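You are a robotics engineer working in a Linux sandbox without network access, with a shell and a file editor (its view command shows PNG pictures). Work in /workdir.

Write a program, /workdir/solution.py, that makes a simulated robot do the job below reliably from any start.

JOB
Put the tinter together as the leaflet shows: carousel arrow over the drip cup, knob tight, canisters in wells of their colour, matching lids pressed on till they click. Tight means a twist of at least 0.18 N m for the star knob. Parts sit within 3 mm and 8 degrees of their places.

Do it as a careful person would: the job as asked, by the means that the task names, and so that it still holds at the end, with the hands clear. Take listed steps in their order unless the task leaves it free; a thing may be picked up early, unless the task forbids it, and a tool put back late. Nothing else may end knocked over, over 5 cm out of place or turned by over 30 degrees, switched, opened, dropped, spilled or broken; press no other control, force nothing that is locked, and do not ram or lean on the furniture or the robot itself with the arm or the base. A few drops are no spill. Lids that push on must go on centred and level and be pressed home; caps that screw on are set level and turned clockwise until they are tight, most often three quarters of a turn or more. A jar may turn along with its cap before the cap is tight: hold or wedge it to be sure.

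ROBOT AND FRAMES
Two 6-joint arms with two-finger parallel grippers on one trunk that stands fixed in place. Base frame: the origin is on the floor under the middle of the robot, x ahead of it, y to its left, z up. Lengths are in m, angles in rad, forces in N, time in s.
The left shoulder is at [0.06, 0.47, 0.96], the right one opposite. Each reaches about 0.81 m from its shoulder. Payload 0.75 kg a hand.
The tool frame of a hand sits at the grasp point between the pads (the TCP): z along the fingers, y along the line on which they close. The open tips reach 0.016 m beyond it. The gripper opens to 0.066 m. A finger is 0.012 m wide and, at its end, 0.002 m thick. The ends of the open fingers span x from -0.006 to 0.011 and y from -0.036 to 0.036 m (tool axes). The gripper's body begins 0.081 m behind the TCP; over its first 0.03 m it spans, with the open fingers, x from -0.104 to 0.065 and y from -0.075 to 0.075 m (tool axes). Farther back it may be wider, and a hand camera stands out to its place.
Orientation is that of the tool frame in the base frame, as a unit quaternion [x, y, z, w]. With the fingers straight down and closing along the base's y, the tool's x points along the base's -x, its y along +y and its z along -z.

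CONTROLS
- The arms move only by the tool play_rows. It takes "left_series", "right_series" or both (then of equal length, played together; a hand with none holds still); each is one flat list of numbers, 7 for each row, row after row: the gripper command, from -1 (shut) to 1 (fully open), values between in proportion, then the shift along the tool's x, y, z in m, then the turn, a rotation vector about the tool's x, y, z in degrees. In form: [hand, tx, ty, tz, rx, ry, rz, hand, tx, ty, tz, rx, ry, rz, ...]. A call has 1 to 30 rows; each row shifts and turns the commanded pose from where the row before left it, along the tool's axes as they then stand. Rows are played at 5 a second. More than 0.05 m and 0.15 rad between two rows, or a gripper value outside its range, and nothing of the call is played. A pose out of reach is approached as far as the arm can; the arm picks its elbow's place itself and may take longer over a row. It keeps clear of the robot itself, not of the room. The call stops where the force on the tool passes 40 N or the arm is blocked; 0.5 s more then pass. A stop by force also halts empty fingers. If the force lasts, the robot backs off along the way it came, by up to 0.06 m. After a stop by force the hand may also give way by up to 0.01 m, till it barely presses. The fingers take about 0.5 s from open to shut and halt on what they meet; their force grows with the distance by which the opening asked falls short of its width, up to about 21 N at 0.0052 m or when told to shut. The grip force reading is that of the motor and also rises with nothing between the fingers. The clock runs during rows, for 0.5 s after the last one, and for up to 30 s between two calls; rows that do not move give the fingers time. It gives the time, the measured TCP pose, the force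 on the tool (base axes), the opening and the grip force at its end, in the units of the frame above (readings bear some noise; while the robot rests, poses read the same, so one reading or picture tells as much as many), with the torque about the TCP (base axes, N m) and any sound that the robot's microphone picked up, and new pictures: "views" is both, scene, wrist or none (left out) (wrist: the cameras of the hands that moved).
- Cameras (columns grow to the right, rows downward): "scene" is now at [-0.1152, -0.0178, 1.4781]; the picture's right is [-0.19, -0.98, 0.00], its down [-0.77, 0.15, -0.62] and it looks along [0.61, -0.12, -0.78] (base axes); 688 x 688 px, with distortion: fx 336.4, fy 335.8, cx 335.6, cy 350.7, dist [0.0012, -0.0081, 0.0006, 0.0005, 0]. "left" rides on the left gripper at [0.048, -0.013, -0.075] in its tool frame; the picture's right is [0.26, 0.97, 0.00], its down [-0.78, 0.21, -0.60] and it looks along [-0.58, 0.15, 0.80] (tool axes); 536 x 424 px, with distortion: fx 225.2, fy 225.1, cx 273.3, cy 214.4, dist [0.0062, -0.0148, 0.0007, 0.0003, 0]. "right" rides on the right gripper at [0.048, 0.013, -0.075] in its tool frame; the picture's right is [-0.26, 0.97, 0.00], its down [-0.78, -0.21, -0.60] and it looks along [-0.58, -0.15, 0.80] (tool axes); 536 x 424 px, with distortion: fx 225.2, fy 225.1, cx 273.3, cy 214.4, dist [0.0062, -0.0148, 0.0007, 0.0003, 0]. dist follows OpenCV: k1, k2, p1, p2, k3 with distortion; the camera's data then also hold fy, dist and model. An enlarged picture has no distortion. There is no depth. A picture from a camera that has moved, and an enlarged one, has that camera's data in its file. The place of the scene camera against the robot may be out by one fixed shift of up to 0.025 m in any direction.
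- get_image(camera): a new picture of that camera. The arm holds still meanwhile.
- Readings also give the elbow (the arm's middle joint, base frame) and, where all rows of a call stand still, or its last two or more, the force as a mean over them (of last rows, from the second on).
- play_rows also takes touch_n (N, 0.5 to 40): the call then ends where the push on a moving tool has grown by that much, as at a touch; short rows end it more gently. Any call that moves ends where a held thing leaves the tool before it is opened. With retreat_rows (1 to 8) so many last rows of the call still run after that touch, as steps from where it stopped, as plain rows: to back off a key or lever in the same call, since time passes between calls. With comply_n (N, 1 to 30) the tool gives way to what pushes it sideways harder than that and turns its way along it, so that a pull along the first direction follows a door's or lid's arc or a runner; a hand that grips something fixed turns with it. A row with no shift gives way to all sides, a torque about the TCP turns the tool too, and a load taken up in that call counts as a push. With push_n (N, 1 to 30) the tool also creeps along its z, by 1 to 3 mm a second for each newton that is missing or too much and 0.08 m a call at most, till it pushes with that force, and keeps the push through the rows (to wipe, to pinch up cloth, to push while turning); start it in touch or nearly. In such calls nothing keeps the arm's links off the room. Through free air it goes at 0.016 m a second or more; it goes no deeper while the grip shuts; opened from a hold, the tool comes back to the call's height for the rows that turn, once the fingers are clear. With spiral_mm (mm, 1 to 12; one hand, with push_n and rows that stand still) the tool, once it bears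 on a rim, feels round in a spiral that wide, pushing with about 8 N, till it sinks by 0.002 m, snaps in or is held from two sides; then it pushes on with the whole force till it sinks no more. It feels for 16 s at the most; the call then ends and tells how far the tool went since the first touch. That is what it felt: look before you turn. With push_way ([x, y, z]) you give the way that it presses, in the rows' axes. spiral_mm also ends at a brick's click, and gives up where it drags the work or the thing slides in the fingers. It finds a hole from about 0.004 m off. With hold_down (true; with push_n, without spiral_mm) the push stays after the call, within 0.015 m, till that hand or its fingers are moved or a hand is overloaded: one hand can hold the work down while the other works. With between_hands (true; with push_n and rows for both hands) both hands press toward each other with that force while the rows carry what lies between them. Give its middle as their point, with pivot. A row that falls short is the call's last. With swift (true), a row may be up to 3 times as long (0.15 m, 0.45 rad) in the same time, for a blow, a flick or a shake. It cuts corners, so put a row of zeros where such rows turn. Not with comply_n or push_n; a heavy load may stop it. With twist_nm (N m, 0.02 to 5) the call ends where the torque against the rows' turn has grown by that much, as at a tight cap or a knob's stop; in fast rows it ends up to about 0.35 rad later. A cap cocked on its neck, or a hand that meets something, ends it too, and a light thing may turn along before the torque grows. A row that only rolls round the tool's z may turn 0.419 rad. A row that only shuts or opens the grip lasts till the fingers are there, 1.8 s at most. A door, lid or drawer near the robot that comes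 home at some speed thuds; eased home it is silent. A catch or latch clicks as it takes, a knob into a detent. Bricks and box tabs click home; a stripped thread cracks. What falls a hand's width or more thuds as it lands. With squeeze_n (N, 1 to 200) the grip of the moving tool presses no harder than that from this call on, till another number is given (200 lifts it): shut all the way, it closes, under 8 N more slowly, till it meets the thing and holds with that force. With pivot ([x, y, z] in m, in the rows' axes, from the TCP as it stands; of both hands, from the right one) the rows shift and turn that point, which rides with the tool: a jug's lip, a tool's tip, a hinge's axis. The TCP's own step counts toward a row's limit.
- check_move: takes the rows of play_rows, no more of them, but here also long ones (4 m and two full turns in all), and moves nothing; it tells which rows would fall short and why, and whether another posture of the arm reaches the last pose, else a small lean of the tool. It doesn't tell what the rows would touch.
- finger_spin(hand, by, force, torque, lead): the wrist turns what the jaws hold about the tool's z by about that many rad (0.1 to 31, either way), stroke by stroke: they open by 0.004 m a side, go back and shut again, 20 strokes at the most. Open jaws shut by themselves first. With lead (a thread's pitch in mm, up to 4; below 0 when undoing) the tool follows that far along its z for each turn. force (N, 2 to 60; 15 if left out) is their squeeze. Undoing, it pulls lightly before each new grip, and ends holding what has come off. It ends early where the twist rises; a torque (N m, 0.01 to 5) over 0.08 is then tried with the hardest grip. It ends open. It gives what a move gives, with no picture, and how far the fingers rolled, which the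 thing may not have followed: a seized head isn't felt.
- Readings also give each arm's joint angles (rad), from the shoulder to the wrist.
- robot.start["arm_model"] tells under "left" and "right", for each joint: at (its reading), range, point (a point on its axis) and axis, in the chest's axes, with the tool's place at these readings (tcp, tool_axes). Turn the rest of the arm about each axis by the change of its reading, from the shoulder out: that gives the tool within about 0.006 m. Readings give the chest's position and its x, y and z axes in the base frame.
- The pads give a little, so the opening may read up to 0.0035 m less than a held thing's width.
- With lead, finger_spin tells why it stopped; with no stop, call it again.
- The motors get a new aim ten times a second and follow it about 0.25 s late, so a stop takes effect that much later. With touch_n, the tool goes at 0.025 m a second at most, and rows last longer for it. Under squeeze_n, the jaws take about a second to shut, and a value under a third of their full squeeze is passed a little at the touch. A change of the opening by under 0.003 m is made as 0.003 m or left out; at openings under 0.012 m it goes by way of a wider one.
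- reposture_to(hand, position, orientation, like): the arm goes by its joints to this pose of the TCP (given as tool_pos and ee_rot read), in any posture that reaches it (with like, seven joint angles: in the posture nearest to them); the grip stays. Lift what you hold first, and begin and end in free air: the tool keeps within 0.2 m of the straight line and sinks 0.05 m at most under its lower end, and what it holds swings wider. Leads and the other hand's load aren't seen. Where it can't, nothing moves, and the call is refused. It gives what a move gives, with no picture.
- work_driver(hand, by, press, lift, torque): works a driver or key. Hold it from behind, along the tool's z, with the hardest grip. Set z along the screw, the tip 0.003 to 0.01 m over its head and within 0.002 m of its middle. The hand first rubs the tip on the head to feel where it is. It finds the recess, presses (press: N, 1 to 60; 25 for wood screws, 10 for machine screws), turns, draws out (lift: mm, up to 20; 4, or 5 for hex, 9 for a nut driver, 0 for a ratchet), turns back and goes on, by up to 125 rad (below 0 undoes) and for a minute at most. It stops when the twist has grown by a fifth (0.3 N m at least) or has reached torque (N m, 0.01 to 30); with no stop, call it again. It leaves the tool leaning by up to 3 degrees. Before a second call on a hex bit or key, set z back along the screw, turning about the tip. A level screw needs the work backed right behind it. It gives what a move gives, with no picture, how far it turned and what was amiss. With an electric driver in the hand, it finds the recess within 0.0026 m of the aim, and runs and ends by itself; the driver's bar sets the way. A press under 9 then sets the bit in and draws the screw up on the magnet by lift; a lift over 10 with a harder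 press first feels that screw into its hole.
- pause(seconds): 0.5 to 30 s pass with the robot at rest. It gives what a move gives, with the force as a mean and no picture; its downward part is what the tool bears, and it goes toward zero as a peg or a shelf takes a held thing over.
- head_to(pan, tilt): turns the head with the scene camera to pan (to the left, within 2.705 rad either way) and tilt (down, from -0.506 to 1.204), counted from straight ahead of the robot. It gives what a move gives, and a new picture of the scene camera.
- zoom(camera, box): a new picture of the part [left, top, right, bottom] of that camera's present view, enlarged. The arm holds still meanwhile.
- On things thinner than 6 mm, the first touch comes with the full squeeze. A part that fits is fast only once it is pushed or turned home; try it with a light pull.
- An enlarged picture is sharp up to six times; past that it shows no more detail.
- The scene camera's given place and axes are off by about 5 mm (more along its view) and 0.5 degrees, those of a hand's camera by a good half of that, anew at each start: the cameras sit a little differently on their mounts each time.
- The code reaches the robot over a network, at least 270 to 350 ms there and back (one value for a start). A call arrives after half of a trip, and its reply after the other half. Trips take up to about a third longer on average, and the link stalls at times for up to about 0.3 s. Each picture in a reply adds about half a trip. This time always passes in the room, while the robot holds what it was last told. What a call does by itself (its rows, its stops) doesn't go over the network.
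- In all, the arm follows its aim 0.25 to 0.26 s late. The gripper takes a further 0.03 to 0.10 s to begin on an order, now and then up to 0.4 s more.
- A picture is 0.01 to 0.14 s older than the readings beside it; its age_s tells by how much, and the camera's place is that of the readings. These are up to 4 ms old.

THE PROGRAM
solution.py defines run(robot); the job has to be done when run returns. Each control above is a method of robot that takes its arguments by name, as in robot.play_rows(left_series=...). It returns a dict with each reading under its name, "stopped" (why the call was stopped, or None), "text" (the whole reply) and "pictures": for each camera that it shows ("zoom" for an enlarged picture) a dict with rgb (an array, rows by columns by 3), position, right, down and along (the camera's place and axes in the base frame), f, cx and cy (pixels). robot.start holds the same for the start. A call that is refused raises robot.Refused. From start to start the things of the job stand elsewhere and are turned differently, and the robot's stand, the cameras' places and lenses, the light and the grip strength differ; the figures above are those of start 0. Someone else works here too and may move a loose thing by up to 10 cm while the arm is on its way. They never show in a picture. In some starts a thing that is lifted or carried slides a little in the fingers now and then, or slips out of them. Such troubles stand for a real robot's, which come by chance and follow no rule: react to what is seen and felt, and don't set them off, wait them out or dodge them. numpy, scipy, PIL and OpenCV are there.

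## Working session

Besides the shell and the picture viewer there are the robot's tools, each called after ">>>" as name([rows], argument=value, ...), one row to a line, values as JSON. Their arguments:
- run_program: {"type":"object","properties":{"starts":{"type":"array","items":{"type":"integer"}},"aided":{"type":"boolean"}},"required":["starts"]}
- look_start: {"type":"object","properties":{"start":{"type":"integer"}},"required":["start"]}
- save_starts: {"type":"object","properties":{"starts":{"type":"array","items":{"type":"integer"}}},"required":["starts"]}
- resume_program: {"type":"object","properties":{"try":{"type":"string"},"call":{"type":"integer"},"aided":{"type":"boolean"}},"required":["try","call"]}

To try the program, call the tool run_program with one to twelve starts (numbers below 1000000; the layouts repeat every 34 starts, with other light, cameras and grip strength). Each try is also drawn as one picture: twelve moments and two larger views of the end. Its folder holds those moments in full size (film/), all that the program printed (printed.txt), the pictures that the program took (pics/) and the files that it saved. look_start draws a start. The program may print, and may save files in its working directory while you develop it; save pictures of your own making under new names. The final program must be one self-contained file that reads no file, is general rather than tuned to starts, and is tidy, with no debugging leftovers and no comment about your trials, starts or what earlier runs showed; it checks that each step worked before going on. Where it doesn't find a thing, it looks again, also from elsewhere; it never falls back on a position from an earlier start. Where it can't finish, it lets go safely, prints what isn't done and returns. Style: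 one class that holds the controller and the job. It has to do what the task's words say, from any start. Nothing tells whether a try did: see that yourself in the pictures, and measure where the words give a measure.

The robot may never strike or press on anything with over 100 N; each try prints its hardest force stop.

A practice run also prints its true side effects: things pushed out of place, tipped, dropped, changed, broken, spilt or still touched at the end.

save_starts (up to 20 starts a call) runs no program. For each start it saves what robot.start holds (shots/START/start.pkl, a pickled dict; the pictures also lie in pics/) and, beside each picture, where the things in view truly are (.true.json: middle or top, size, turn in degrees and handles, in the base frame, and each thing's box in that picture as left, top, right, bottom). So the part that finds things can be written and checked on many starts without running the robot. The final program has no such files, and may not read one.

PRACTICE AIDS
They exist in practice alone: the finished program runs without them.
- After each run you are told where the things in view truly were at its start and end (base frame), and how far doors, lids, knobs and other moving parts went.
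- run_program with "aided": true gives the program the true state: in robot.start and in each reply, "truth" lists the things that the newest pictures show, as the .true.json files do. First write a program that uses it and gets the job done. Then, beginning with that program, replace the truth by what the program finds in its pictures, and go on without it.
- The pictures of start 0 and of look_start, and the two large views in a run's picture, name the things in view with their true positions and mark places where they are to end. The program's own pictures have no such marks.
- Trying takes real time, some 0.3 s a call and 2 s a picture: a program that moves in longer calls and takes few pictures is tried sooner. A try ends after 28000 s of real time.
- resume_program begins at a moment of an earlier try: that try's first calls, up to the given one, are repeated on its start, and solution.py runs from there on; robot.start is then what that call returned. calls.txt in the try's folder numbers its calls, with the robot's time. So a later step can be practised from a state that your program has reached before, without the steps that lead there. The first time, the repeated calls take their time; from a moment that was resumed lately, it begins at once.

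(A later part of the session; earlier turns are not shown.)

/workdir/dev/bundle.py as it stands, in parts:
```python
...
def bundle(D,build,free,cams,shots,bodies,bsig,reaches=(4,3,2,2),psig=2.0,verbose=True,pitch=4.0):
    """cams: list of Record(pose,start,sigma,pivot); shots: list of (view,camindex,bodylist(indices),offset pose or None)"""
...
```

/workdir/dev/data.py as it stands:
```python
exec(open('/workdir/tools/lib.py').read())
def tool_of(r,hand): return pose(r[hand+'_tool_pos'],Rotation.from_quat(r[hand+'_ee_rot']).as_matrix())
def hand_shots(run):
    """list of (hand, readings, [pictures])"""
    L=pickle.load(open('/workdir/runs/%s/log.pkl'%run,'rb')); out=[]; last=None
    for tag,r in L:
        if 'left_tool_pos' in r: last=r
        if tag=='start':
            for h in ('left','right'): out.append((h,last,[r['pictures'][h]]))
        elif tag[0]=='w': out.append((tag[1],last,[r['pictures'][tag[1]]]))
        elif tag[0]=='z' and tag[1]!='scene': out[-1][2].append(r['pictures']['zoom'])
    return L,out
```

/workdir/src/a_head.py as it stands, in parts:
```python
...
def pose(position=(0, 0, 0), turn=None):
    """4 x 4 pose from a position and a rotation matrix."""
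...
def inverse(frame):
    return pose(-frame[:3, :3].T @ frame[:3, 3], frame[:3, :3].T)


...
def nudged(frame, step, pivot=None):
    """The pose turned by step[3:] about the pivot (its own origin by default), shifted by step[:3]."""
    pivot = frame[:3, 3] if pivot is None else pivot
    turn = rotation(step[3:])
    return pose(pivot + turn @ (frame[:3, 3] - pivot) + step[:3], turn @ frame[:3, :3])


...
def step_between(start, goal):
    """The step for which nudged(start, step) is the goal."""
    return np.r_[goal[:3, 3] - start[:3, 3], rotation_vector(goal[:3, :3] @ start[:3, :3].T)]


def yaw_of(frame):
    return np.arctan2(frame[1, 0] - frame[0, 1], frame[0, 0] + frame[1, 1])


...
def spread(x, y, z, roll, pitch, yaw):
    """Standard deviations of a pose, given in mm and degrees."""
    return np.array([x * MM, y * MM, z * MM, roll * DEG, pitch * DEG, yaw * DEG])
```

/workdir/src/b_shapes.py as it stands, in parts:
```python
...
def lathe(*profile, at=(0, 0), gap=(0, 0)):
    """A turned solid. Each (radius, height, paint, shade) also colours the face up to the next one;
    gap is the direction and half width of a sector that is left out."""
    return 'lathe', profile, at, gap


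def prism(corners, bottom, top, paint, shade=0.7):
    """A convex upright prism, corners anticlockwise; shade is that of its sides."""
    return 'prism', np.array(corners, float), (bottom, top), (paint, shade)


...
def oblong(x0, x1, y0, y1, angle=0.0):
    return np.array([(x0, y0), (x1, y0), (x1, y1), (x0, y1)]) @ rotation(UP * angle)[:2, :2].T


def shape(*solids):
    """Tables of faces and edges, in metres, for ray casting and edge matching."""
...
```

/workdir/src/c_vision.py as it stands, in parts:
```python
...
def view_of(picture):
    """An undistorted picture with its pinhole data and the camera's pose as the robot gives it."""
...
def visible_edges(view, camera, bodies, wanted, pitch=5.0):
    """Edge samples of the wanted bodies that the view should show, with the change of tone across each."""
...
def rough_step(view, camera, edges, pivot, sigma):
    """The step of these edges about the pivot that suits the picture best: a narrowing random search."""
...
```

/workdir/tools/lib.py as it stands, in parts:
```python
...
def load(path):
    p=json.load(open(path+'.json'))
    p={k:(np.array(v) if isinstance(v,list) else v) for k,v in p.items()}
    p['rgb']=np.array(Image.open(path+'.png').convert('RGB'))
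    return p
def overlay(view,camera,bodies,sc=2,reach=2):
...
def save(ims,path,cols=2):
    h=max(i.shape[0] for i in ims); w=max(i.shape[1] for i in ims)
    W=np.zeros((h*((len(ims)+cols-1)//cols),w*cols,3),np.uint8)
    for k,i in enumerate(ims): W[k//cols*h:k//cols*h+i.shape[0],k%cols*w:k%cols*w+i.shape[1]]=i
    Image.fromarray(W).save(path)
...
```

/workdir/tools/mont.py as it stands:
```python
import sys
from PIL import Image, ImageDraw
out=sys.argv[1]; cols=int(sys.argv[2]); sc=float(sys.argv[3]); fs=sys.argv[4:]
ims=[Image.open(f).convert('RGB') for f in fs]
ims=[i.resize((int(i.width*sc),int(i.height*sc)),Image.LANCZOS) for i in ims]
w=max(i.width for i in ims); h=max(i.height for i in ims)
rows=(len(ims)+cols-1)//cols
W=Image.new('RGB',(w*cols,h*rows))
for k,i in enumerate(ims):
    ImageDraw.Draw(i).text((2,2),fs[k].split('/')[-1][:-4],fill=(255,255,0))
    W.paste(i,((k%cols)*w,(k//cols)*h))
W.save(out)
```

View /tmp/o.png

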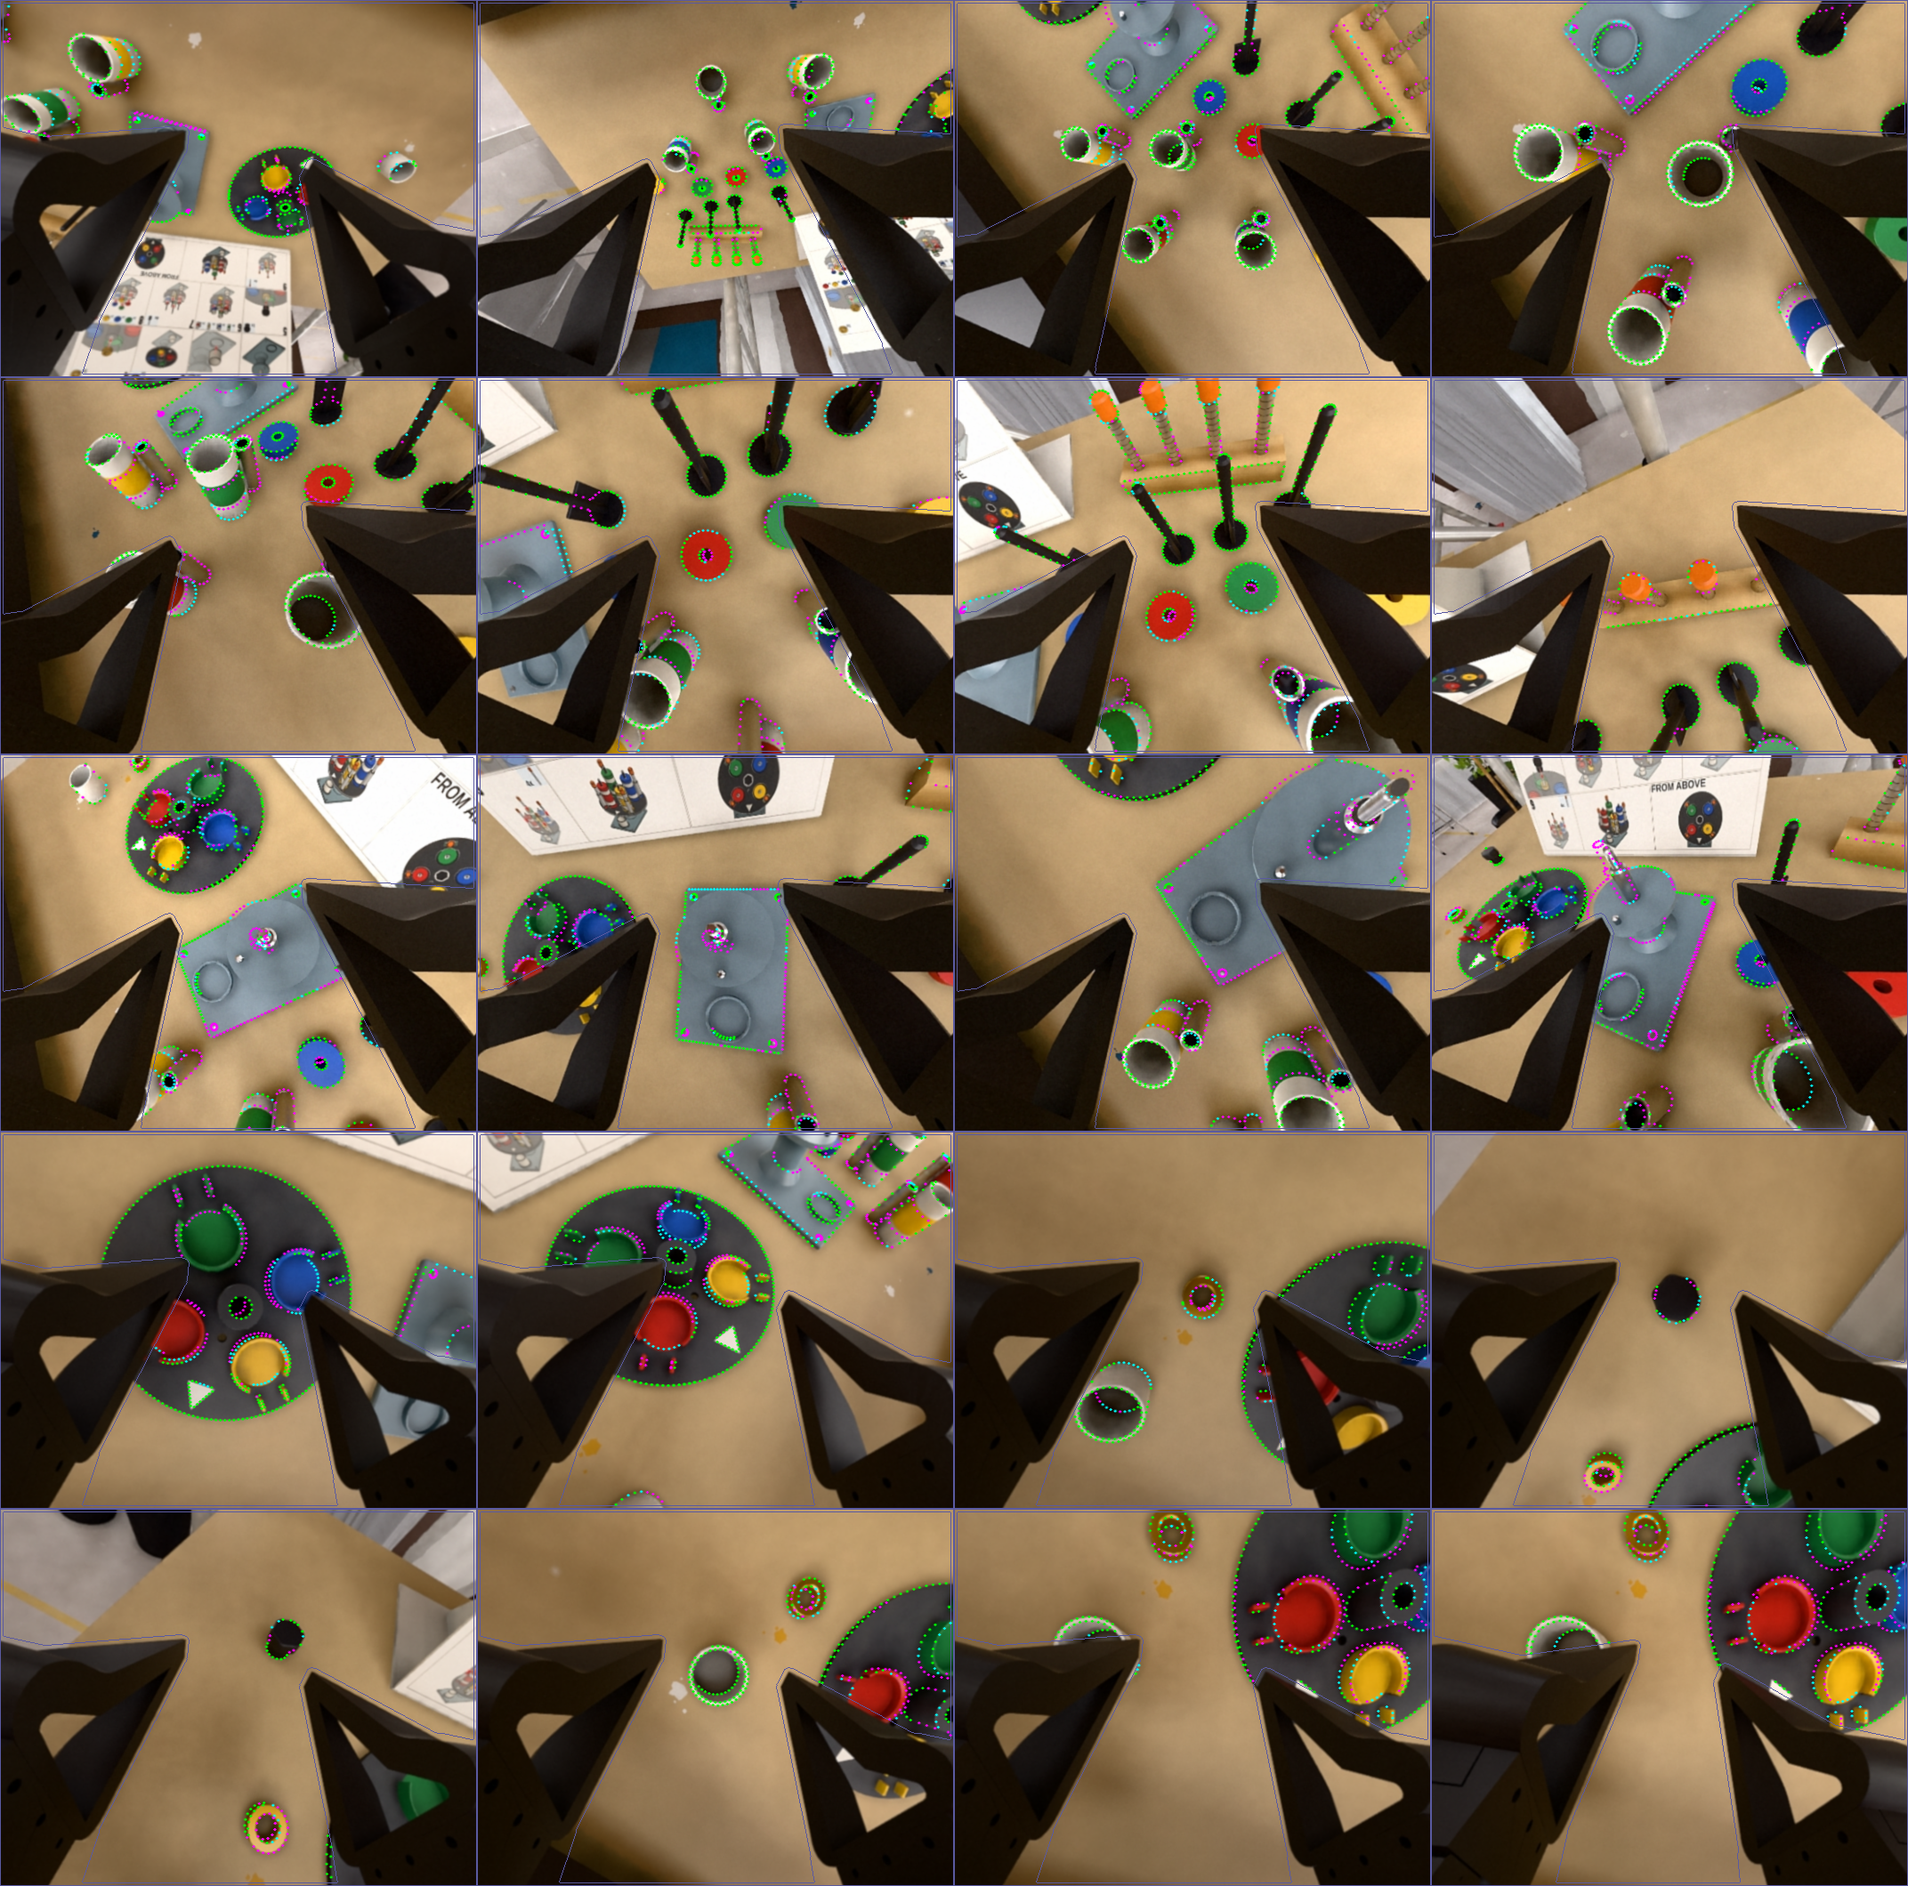

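```bash
cd /workdir && P=runs/006_start6/pics; Q=runs/006_start40/pics; ls $Q | grep zoom.png | tr '\n' ' '; python tools/mont.py /tmp/m2.png 3 1 $P/065_zoom.png $P/069_zoom.png $P/072_zoom.png $(ls $Q/*zoom.png | sed -n '10p;12p;17p;19p;20p;23p')
```

```text
005_zoom.png 006_zoom.png 007_zoom.png 008_zoom.png 009_zoom.png 010_zoom.png 011_zoom.png 012_zoom.png 019_zoom.png 022_zoom.png 026_zoom.png 029_zoom.png 033_zoom.png 038_zoom.png 041_zoom.png 045_zoom.png 049_zoom.png 054_zoom.png 057_zoom.png 061_zoom.png 065_zoom.png 068_zoom.png 072_zoom.png 075_zoom.png 
```

View /tmp/m2.png

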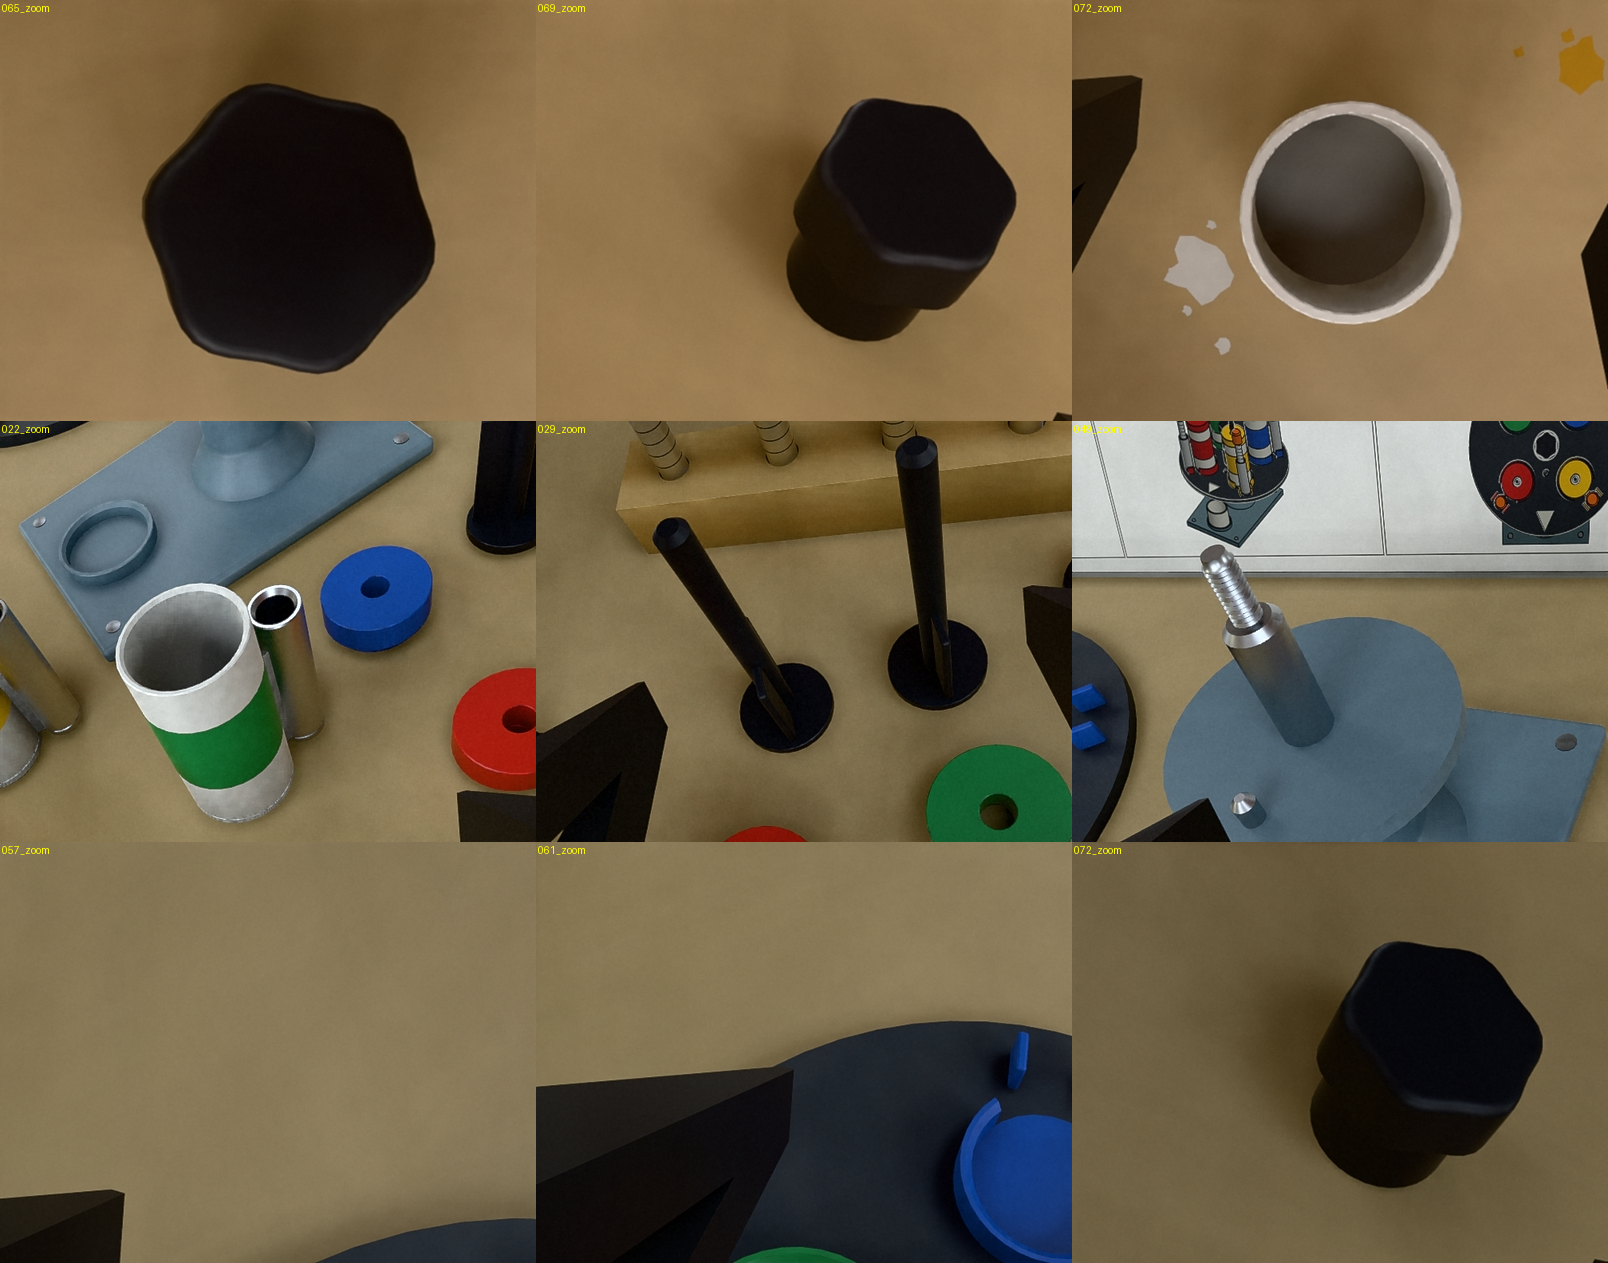

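```bash
cd /workdir && cat > dev/dims.py <<'EOF'
exec(open('/workdir/dev/bundle.py').read())
D=dict(px0=-117,px1=71,py=62,ph=8,coneR=33,coneH=22,colR=22,dR=45,dz0=69,dz1=75,sR=8,sz=107,sz2=110,sR2=5.5,tR=4,tz=128,ringx=-84,rRo=27,rRi=24,rz=15,
 scx0=-108,scx1=63,scy=53,scR=3.5,pinx=-32,pinR=3,pinz=84,
 cR=114,ch=5,hR=18,hz=34,bR=8.6,a0=-81,a1=-108,ay=13.5,wC=58,wRo=26.6,wRi=24,wz=16,wf=5.5,t0=89,t1=103,ty0=11,ty1=14,tbz=15,ihx=-32,ihR=3.6,
 kR=23,kh=75,kRi=20.3,kb0=26,kb1=57,kf=3,bo=36,baR=9.5,baRi=6.8,baz=60,baz0=0,
 uR=23,uh=32,uRi=20.5,uf=3, spR=15,spRi=8.7,sph=8, nR=12,nz=15,nh=28,nH=15.7,
 fR=19.5,fh=4,shR=5,shz=105,shR2=3,finx=15,finz=40,
 prR=6,pcz=88,pcR=9.5,pcz1=104,pcR2=7.5,pcz2=106,rx=18,ry=100,rh=29, lR=24,lz0=7,lz1=17,lRi=6,lRp=20)
def build(D):
    d=Record(**D)
    def carousel():
        yield lathe((0,0,'disc',.6),(d.cR,0,'disc',.55),(d.cR,d.ch,'disc',1),(d.hR,d.ch,'disc',.55),(d.hR,d.hz,'disc',1.1),(d.bR,d.hz,'bore',1),(d.bR,0))
        yield prism([(d.a0,d.ay),(d.a1,0),(d.a0,-d.ay)],d.ch,d.ch+.2,'white')
        for paint,angle in WELL_ANGLES.items():
            at=d.wC*np.array([np.cos(angle),np.sin(angle)])
            yield lathe((d.wRo,d.ch,paint,.7),(d.wRo,d.wz,paint,1),(d.wRi,d.wz,paint,.7),(d.wRi,d.ch),at=at,gap=(angle,42*DEG))
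            yield lathe((d.wRi,d.ch+.4,paint,.85),(0,d.ch+.4),at=at)
            for y0,y1 in ((d.ty0,d.ty1),(-d.ty1,-d.ty0)): yield prism(oblong(d.t0,d.t1,y0,y1,angle),d.ch,d.tbz,paint,.85)
    def base():
        yield prism(oblong(d.px0,d.px1,-d.py,d.py),0,d.ph,'base',.8)
        yield lathe((d.coneR,d.ph,'base',1.1),(d.colR,d.coneH,'base',.85),(d.colR,d.dz0,'base',.6),(d.dR,d.dz0,'base',.9),(d.dR,d.dz1,'base',1),(d.sR,d.dz1,'steel',.55),(d.sR,d.sz,'steel',1.3),(d.sR2,d.sz2,'steel',.4),(d.tR,d.sz2,'steel',1.1),(d.tR,d.tz,'steel',.6),(0,d.tz))
        yield lathe((d.rRo,d.ph,'base',.65),(d.rRo,d.rz,'base',1.12),(d.rRi,d.rz,'base',.65),(d.rRi,d.ph),at=(d.ringx,0))
        yield lathe((d.pinR,d.dz1,'steel',.55),(d.pinR,d.pinz,'steel',1.3),(0,d.pinz),at=(d.pinx,0))
        for at in oblong(d.scx0,d.scx1,-d.scy,d.scy): yield lathe((d.scR,d.ph+.3,'screw',1),(0,d.ph+.3),at=at)
    def canister(paint):
        yield lathe((0,0,'white',.7),(d.kR,0,'white',.75),(d.kR,d.kb0,paint,.95),(d.kR,d.kb1,'white',.92),(d.kR,d.kh,'white',1),(d.kRi,d.kh,'white',.55),(d.kRi,d.kf,'white',.2),(0,d.kf))
        yield lathe((0,d.baz0,'steel',.6),(d.baR,d.baz0,'steel',.6),(d.baR,d.baz,'steel',1.2),(d.baRi,d.baz,'bore',1),(d.baRi,3,'bore',1),(0,3),at=(d.bo,0))
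    S={'base':shape(*base()),'carousel':shape(*carousel()),
     'cup':shape(lathe((0,0,'white',.7),(d.uR,0,'white',.85),(d.uR,d.uh,'white',1),(d.uRi,d.uh,'white',.55),(d.uRi,d.uf,'white',.35),(0,d.uf))),
     'spacer':shape(lathe((d.spRi,0,'brass',.5),(d.spR,0,'brass',.6),(d.spR,d.sph,'brass',1),(d.spRi,d.sph,'brass',.6),(d.spRi,0))),
     'knob':shape(lathe((0,0,'black',1),(d.nR,0,'black',1),(d.nR,d.nz)),prism([(d.nH*np.cos(k*60*DEG),d.nH*np.sin(k*60*DEG)) for k in range(6)],d.nz,d.nh,'black',1)),
     'stirrer':shape(lathe((0,0,'black',1),(d.fR,0,'black',1),(d.fR,d.fh,'black',1),(d.shR,d.fh,'black',1),(d.shR,d.shz,'black',1),(d.shR2,108,'black',1),(0,108)),prism(oblong(-d.finx,d.finx,-1.5,1.5),d.fh,d.finz,'black',1)),
     'plunger':shape(lathe((0,0,'rod',1),(d.prR,0,'rod',1),(d.prR,d.pcz,'orange',.7),(d.pcR,d.pcz,'orange',.9),(d.pcR,d.pcz1,'orange',1),(d.pcR2,d.pcz2,'orange',1),(0,d.pcz2))),
     'rack':shape(prism(oblong(-d.rx,d.rx,-d.ry,d.ry),0,d.rh,'wood',.7))}
    for p in WELL_ANGLES:
        S[p+' canister']=shape(*canister(p))
        S[p+' lid']=shape(lathe((d.lRi,0,p,.5),(d.lRp,0,p,.5),(d.lRp,d.lz0,p,.5),(d.lR,d.lz0,p,.7),(d.lR,d.lz1,p,1),(d.lRi,d.lz1,p,.4),(d.lRi,0)))
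    return S
EOF
cat > /tmp/t.py <<'EOF'
exec(open('/workdir/dev/dims.py').read())
bodies,mount,out=pickle.load(open('dev/fit6.pkl','rb'))
cams=[];shots=[]
allb=list(range(len(bodies)))
for h,q,T,T2,cam,vs in out[:19]:
    cams.append(Record(pose=cam,start=cam,sigma=spread(3,3,3,1,1,1)))
    for v in vs: shots.append((v,len(cams)-1,allb))
L,S=hand_shots('006_start6')
sc=[view_of(r['pictures']['zoom']) for t,r in L if t==('z','scene')]
S0=build(D)
for b in bodies: b.shape=S0[b.name]
cam=nudged(sc[0].given,np.array([.017,-.008,.014,0,0,0]))
e=visible_edges(sc[-1],cam,bodies,allb); st=rough_step(sc[-1],cam,e,np.array([.5,0,.74]),spread(10,10,1,.1,.1,.5)); cam=inverse(nudged(np.eye(4),st,np.array([.5,0,.74])))@cam
cam,_=fit(sc,cam,spread(10,10,10,1,1,1),bodies,dict.fromkeys(allb,np.zeros(6)),None,(10,6,3,2)); print(step_between(sc[0].given,cam))
cams.append(Record(pose=cam,start=cam,sigma=spread(3,3,3,1,1,1)))
for v in sc: shots.append((v,len(cams)-1,allb))
bs={i:(spread(3,3,0,0,0,1 if b.name=='base' else 5) if b.kind in('lid','base','rack') else spread(.4,.4,0,0,0,3 if b.kind!='knob' else 15)) for i,b in enumerate(bodies)}
bundle(D,build,list(D),cams,shots,bodies,bs,reaches=(10,8,6,4,3,3,2,2),pitch=6)
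for b in bodies: print(b.name,b.pose[:3,3].round(4),round(yaw_of(b.pose)/DEG,1),end='; ')
pickle.dump((D,bodies,cams,shots),open('dev/dims6.pkl','wb'))
zs=[s for s in shots if s[0].focal[0]>300 and s[1]<len(cams)-1]
save([overlay(v,cams[c].pose,bodies,1,3) for v,c,_ in zs[:16]],'/tmp/o.png',4)
EOF
time python /tmp/t.py
```

```text
[ 0.018  -0.0062  0.0135  0.0016  0.0122 -0.0062]
reach 10 n 19982 good 0.682 med 0.286
reach 8 n 19519 good 0.722 med 0.26
reach 6 n 21431 good 0.664 med 0.251
reach 4 n 21145 good 0.673 med 0.235
reach 3 n 19948 good 0.731 med 0.223
reach 3 n 20995 good 0.677 med 0.221
reach 2 n 19709 good 0.736 med 0.209
reach 2 n 21106 good 0.673 med 0.209
px0=-124.37(0.14), px1=69.94(0.19), py=64.76(0.07), ph=5.35(0.11), coneR=33.00(2.00), coneH=21.69(0.34), colR=22.78(0.25), dR=44.83(0.10), dz0=69.30(0.18), dz1=69.50(0.21), sR=7.97(0.04), sz=105.25(0.17), sz2=107.41(0.18), sR2=5.94(0.06), tR=3.74(0.07), tz=124.69(0.21), ringx=-89.95(0.13), rRo=26.60(0.10), rRi=23.16(0.06), rz=11.95(0.18), scx0=-112.41(0.17), scx1=59.18(0.19), scy=53.07(0.09), scR=3.62(0.06), pinx=-32.93(0.11), pinR=3.49(0.06), pinz=76.19(0.23), cR=114.01(0.05), ch=5.39(0.10), hR=18.00(0.05), hz=33.14(0.13), bR=8.39(0.04), a0=-81.89(0.17), a1=-108.23(0.52), ay=13.26(0.23), wC=60.11(0.06), wRo=27.08(0.04), wRi=23.24(0.06), wz=16.36(0.12), wf=5.50(2.00), t0=90.27(0.16), t1=102.74(0.15), ty0=10.96(0.10), ty1=13.85(0.11), tbz=16.06(0.20), ihx=-32.00(2.00), ihR=3.60(2.00), kR=23.07(0.02), kh=73.00(0.11), kRi=20.41(0.02), kb0=24.84(0.12), kb1=56.67(0.11), kf=3.27(0.39), bo=36.11(0.07), baR=9.62(0.09), baRi=6.90(0.04), baz=57.29(0.12), baz0=-0.29(0.36), uR=22.73(0.05), uh=31.29(0.22), uRi=20.43(0.04), uf=3.85(0.33), spR=14.96(0.04), spRi=8.32(0.04), sph=8.13(0.22), nR=12.42(0.08), nz=10.50(0.67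), nh=28.82(0.18), nH=16.01(0.08), fR=19.38(0.03), fh=3.41(0.14), shR=4.95(0.03), shz=104.70(0.13), shR2=1.58(0.14), finx=16.64(0.16), finz=43.24(0.24), prR=6.46(0.09), pcz=87.91(0.24), pcR=9.40(0.06), pcz1=103.63(0.28), pcR2=7.75(0.53), pcz2=105.36(0.50), rx=18.52(1.64), ry=102.16(0.23), rh=29.53(0.17), lR=23.94(0.02), lz0=4.99(0.12), lz1=15.29(0.09), lRi=6.10(0.04), lRp=19.82(0.11)
cup [0.3834 0.4014 0.74  ] -87.0; carousel [0.5143 0.2294 0.74  ] -8.7; spacer [0.4831 0.3938 0.74  ] -111.0; red canister [ 0.324  -0.2441  0.74  ] 5.6; stirrer [ 0.6044 -0.1404  0.74  ] -35.0; plunger [ 0.7205 -0.228   0.746 ] -103.0; yellow canister [ 0.3462 -0.0837  0.74  ] -8.5; stirrer [ 0.6055 -0.2548  0.74  ] 3.5; plunger [ 0.709  -0.2766  0.746 ] -103.0; blue canister [ 0.4342 -0.3418  0.74  ] 34.2; stirrer [ 0.6071 -0.3176  0.74  ] 2.6; plunger [ 0.6975 -0.3253  0.746 ] -103.0; green canister [ 0.4363 -0.1781  0.74  ] 10.6; stirrer [ 0.621  -0.3918  0.74  ] -18.6; plunger [ 0.686  -0.3739  0.746 ] -103.0; knob [0.6346 0.4451 0.74  ] -98.4; base [ 0.54   -0.0099  0.74  ] 0.0; blue lid [ 0.529  -0.1444  0.74  ] -12.1; red lid [ 0.5305 -0.2379  0.74  ] -19.8; green lid [ 0.54   -0.3226  0.74  ] -26.0; yellow lid [ 0.5052 -0.431   0.74  ] -34.8; rack [ 0.7023 -0.2984  0.74  ] -13.2; 
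real	1m11.075s
user	1m9.228s
sys	0m2.283s
```

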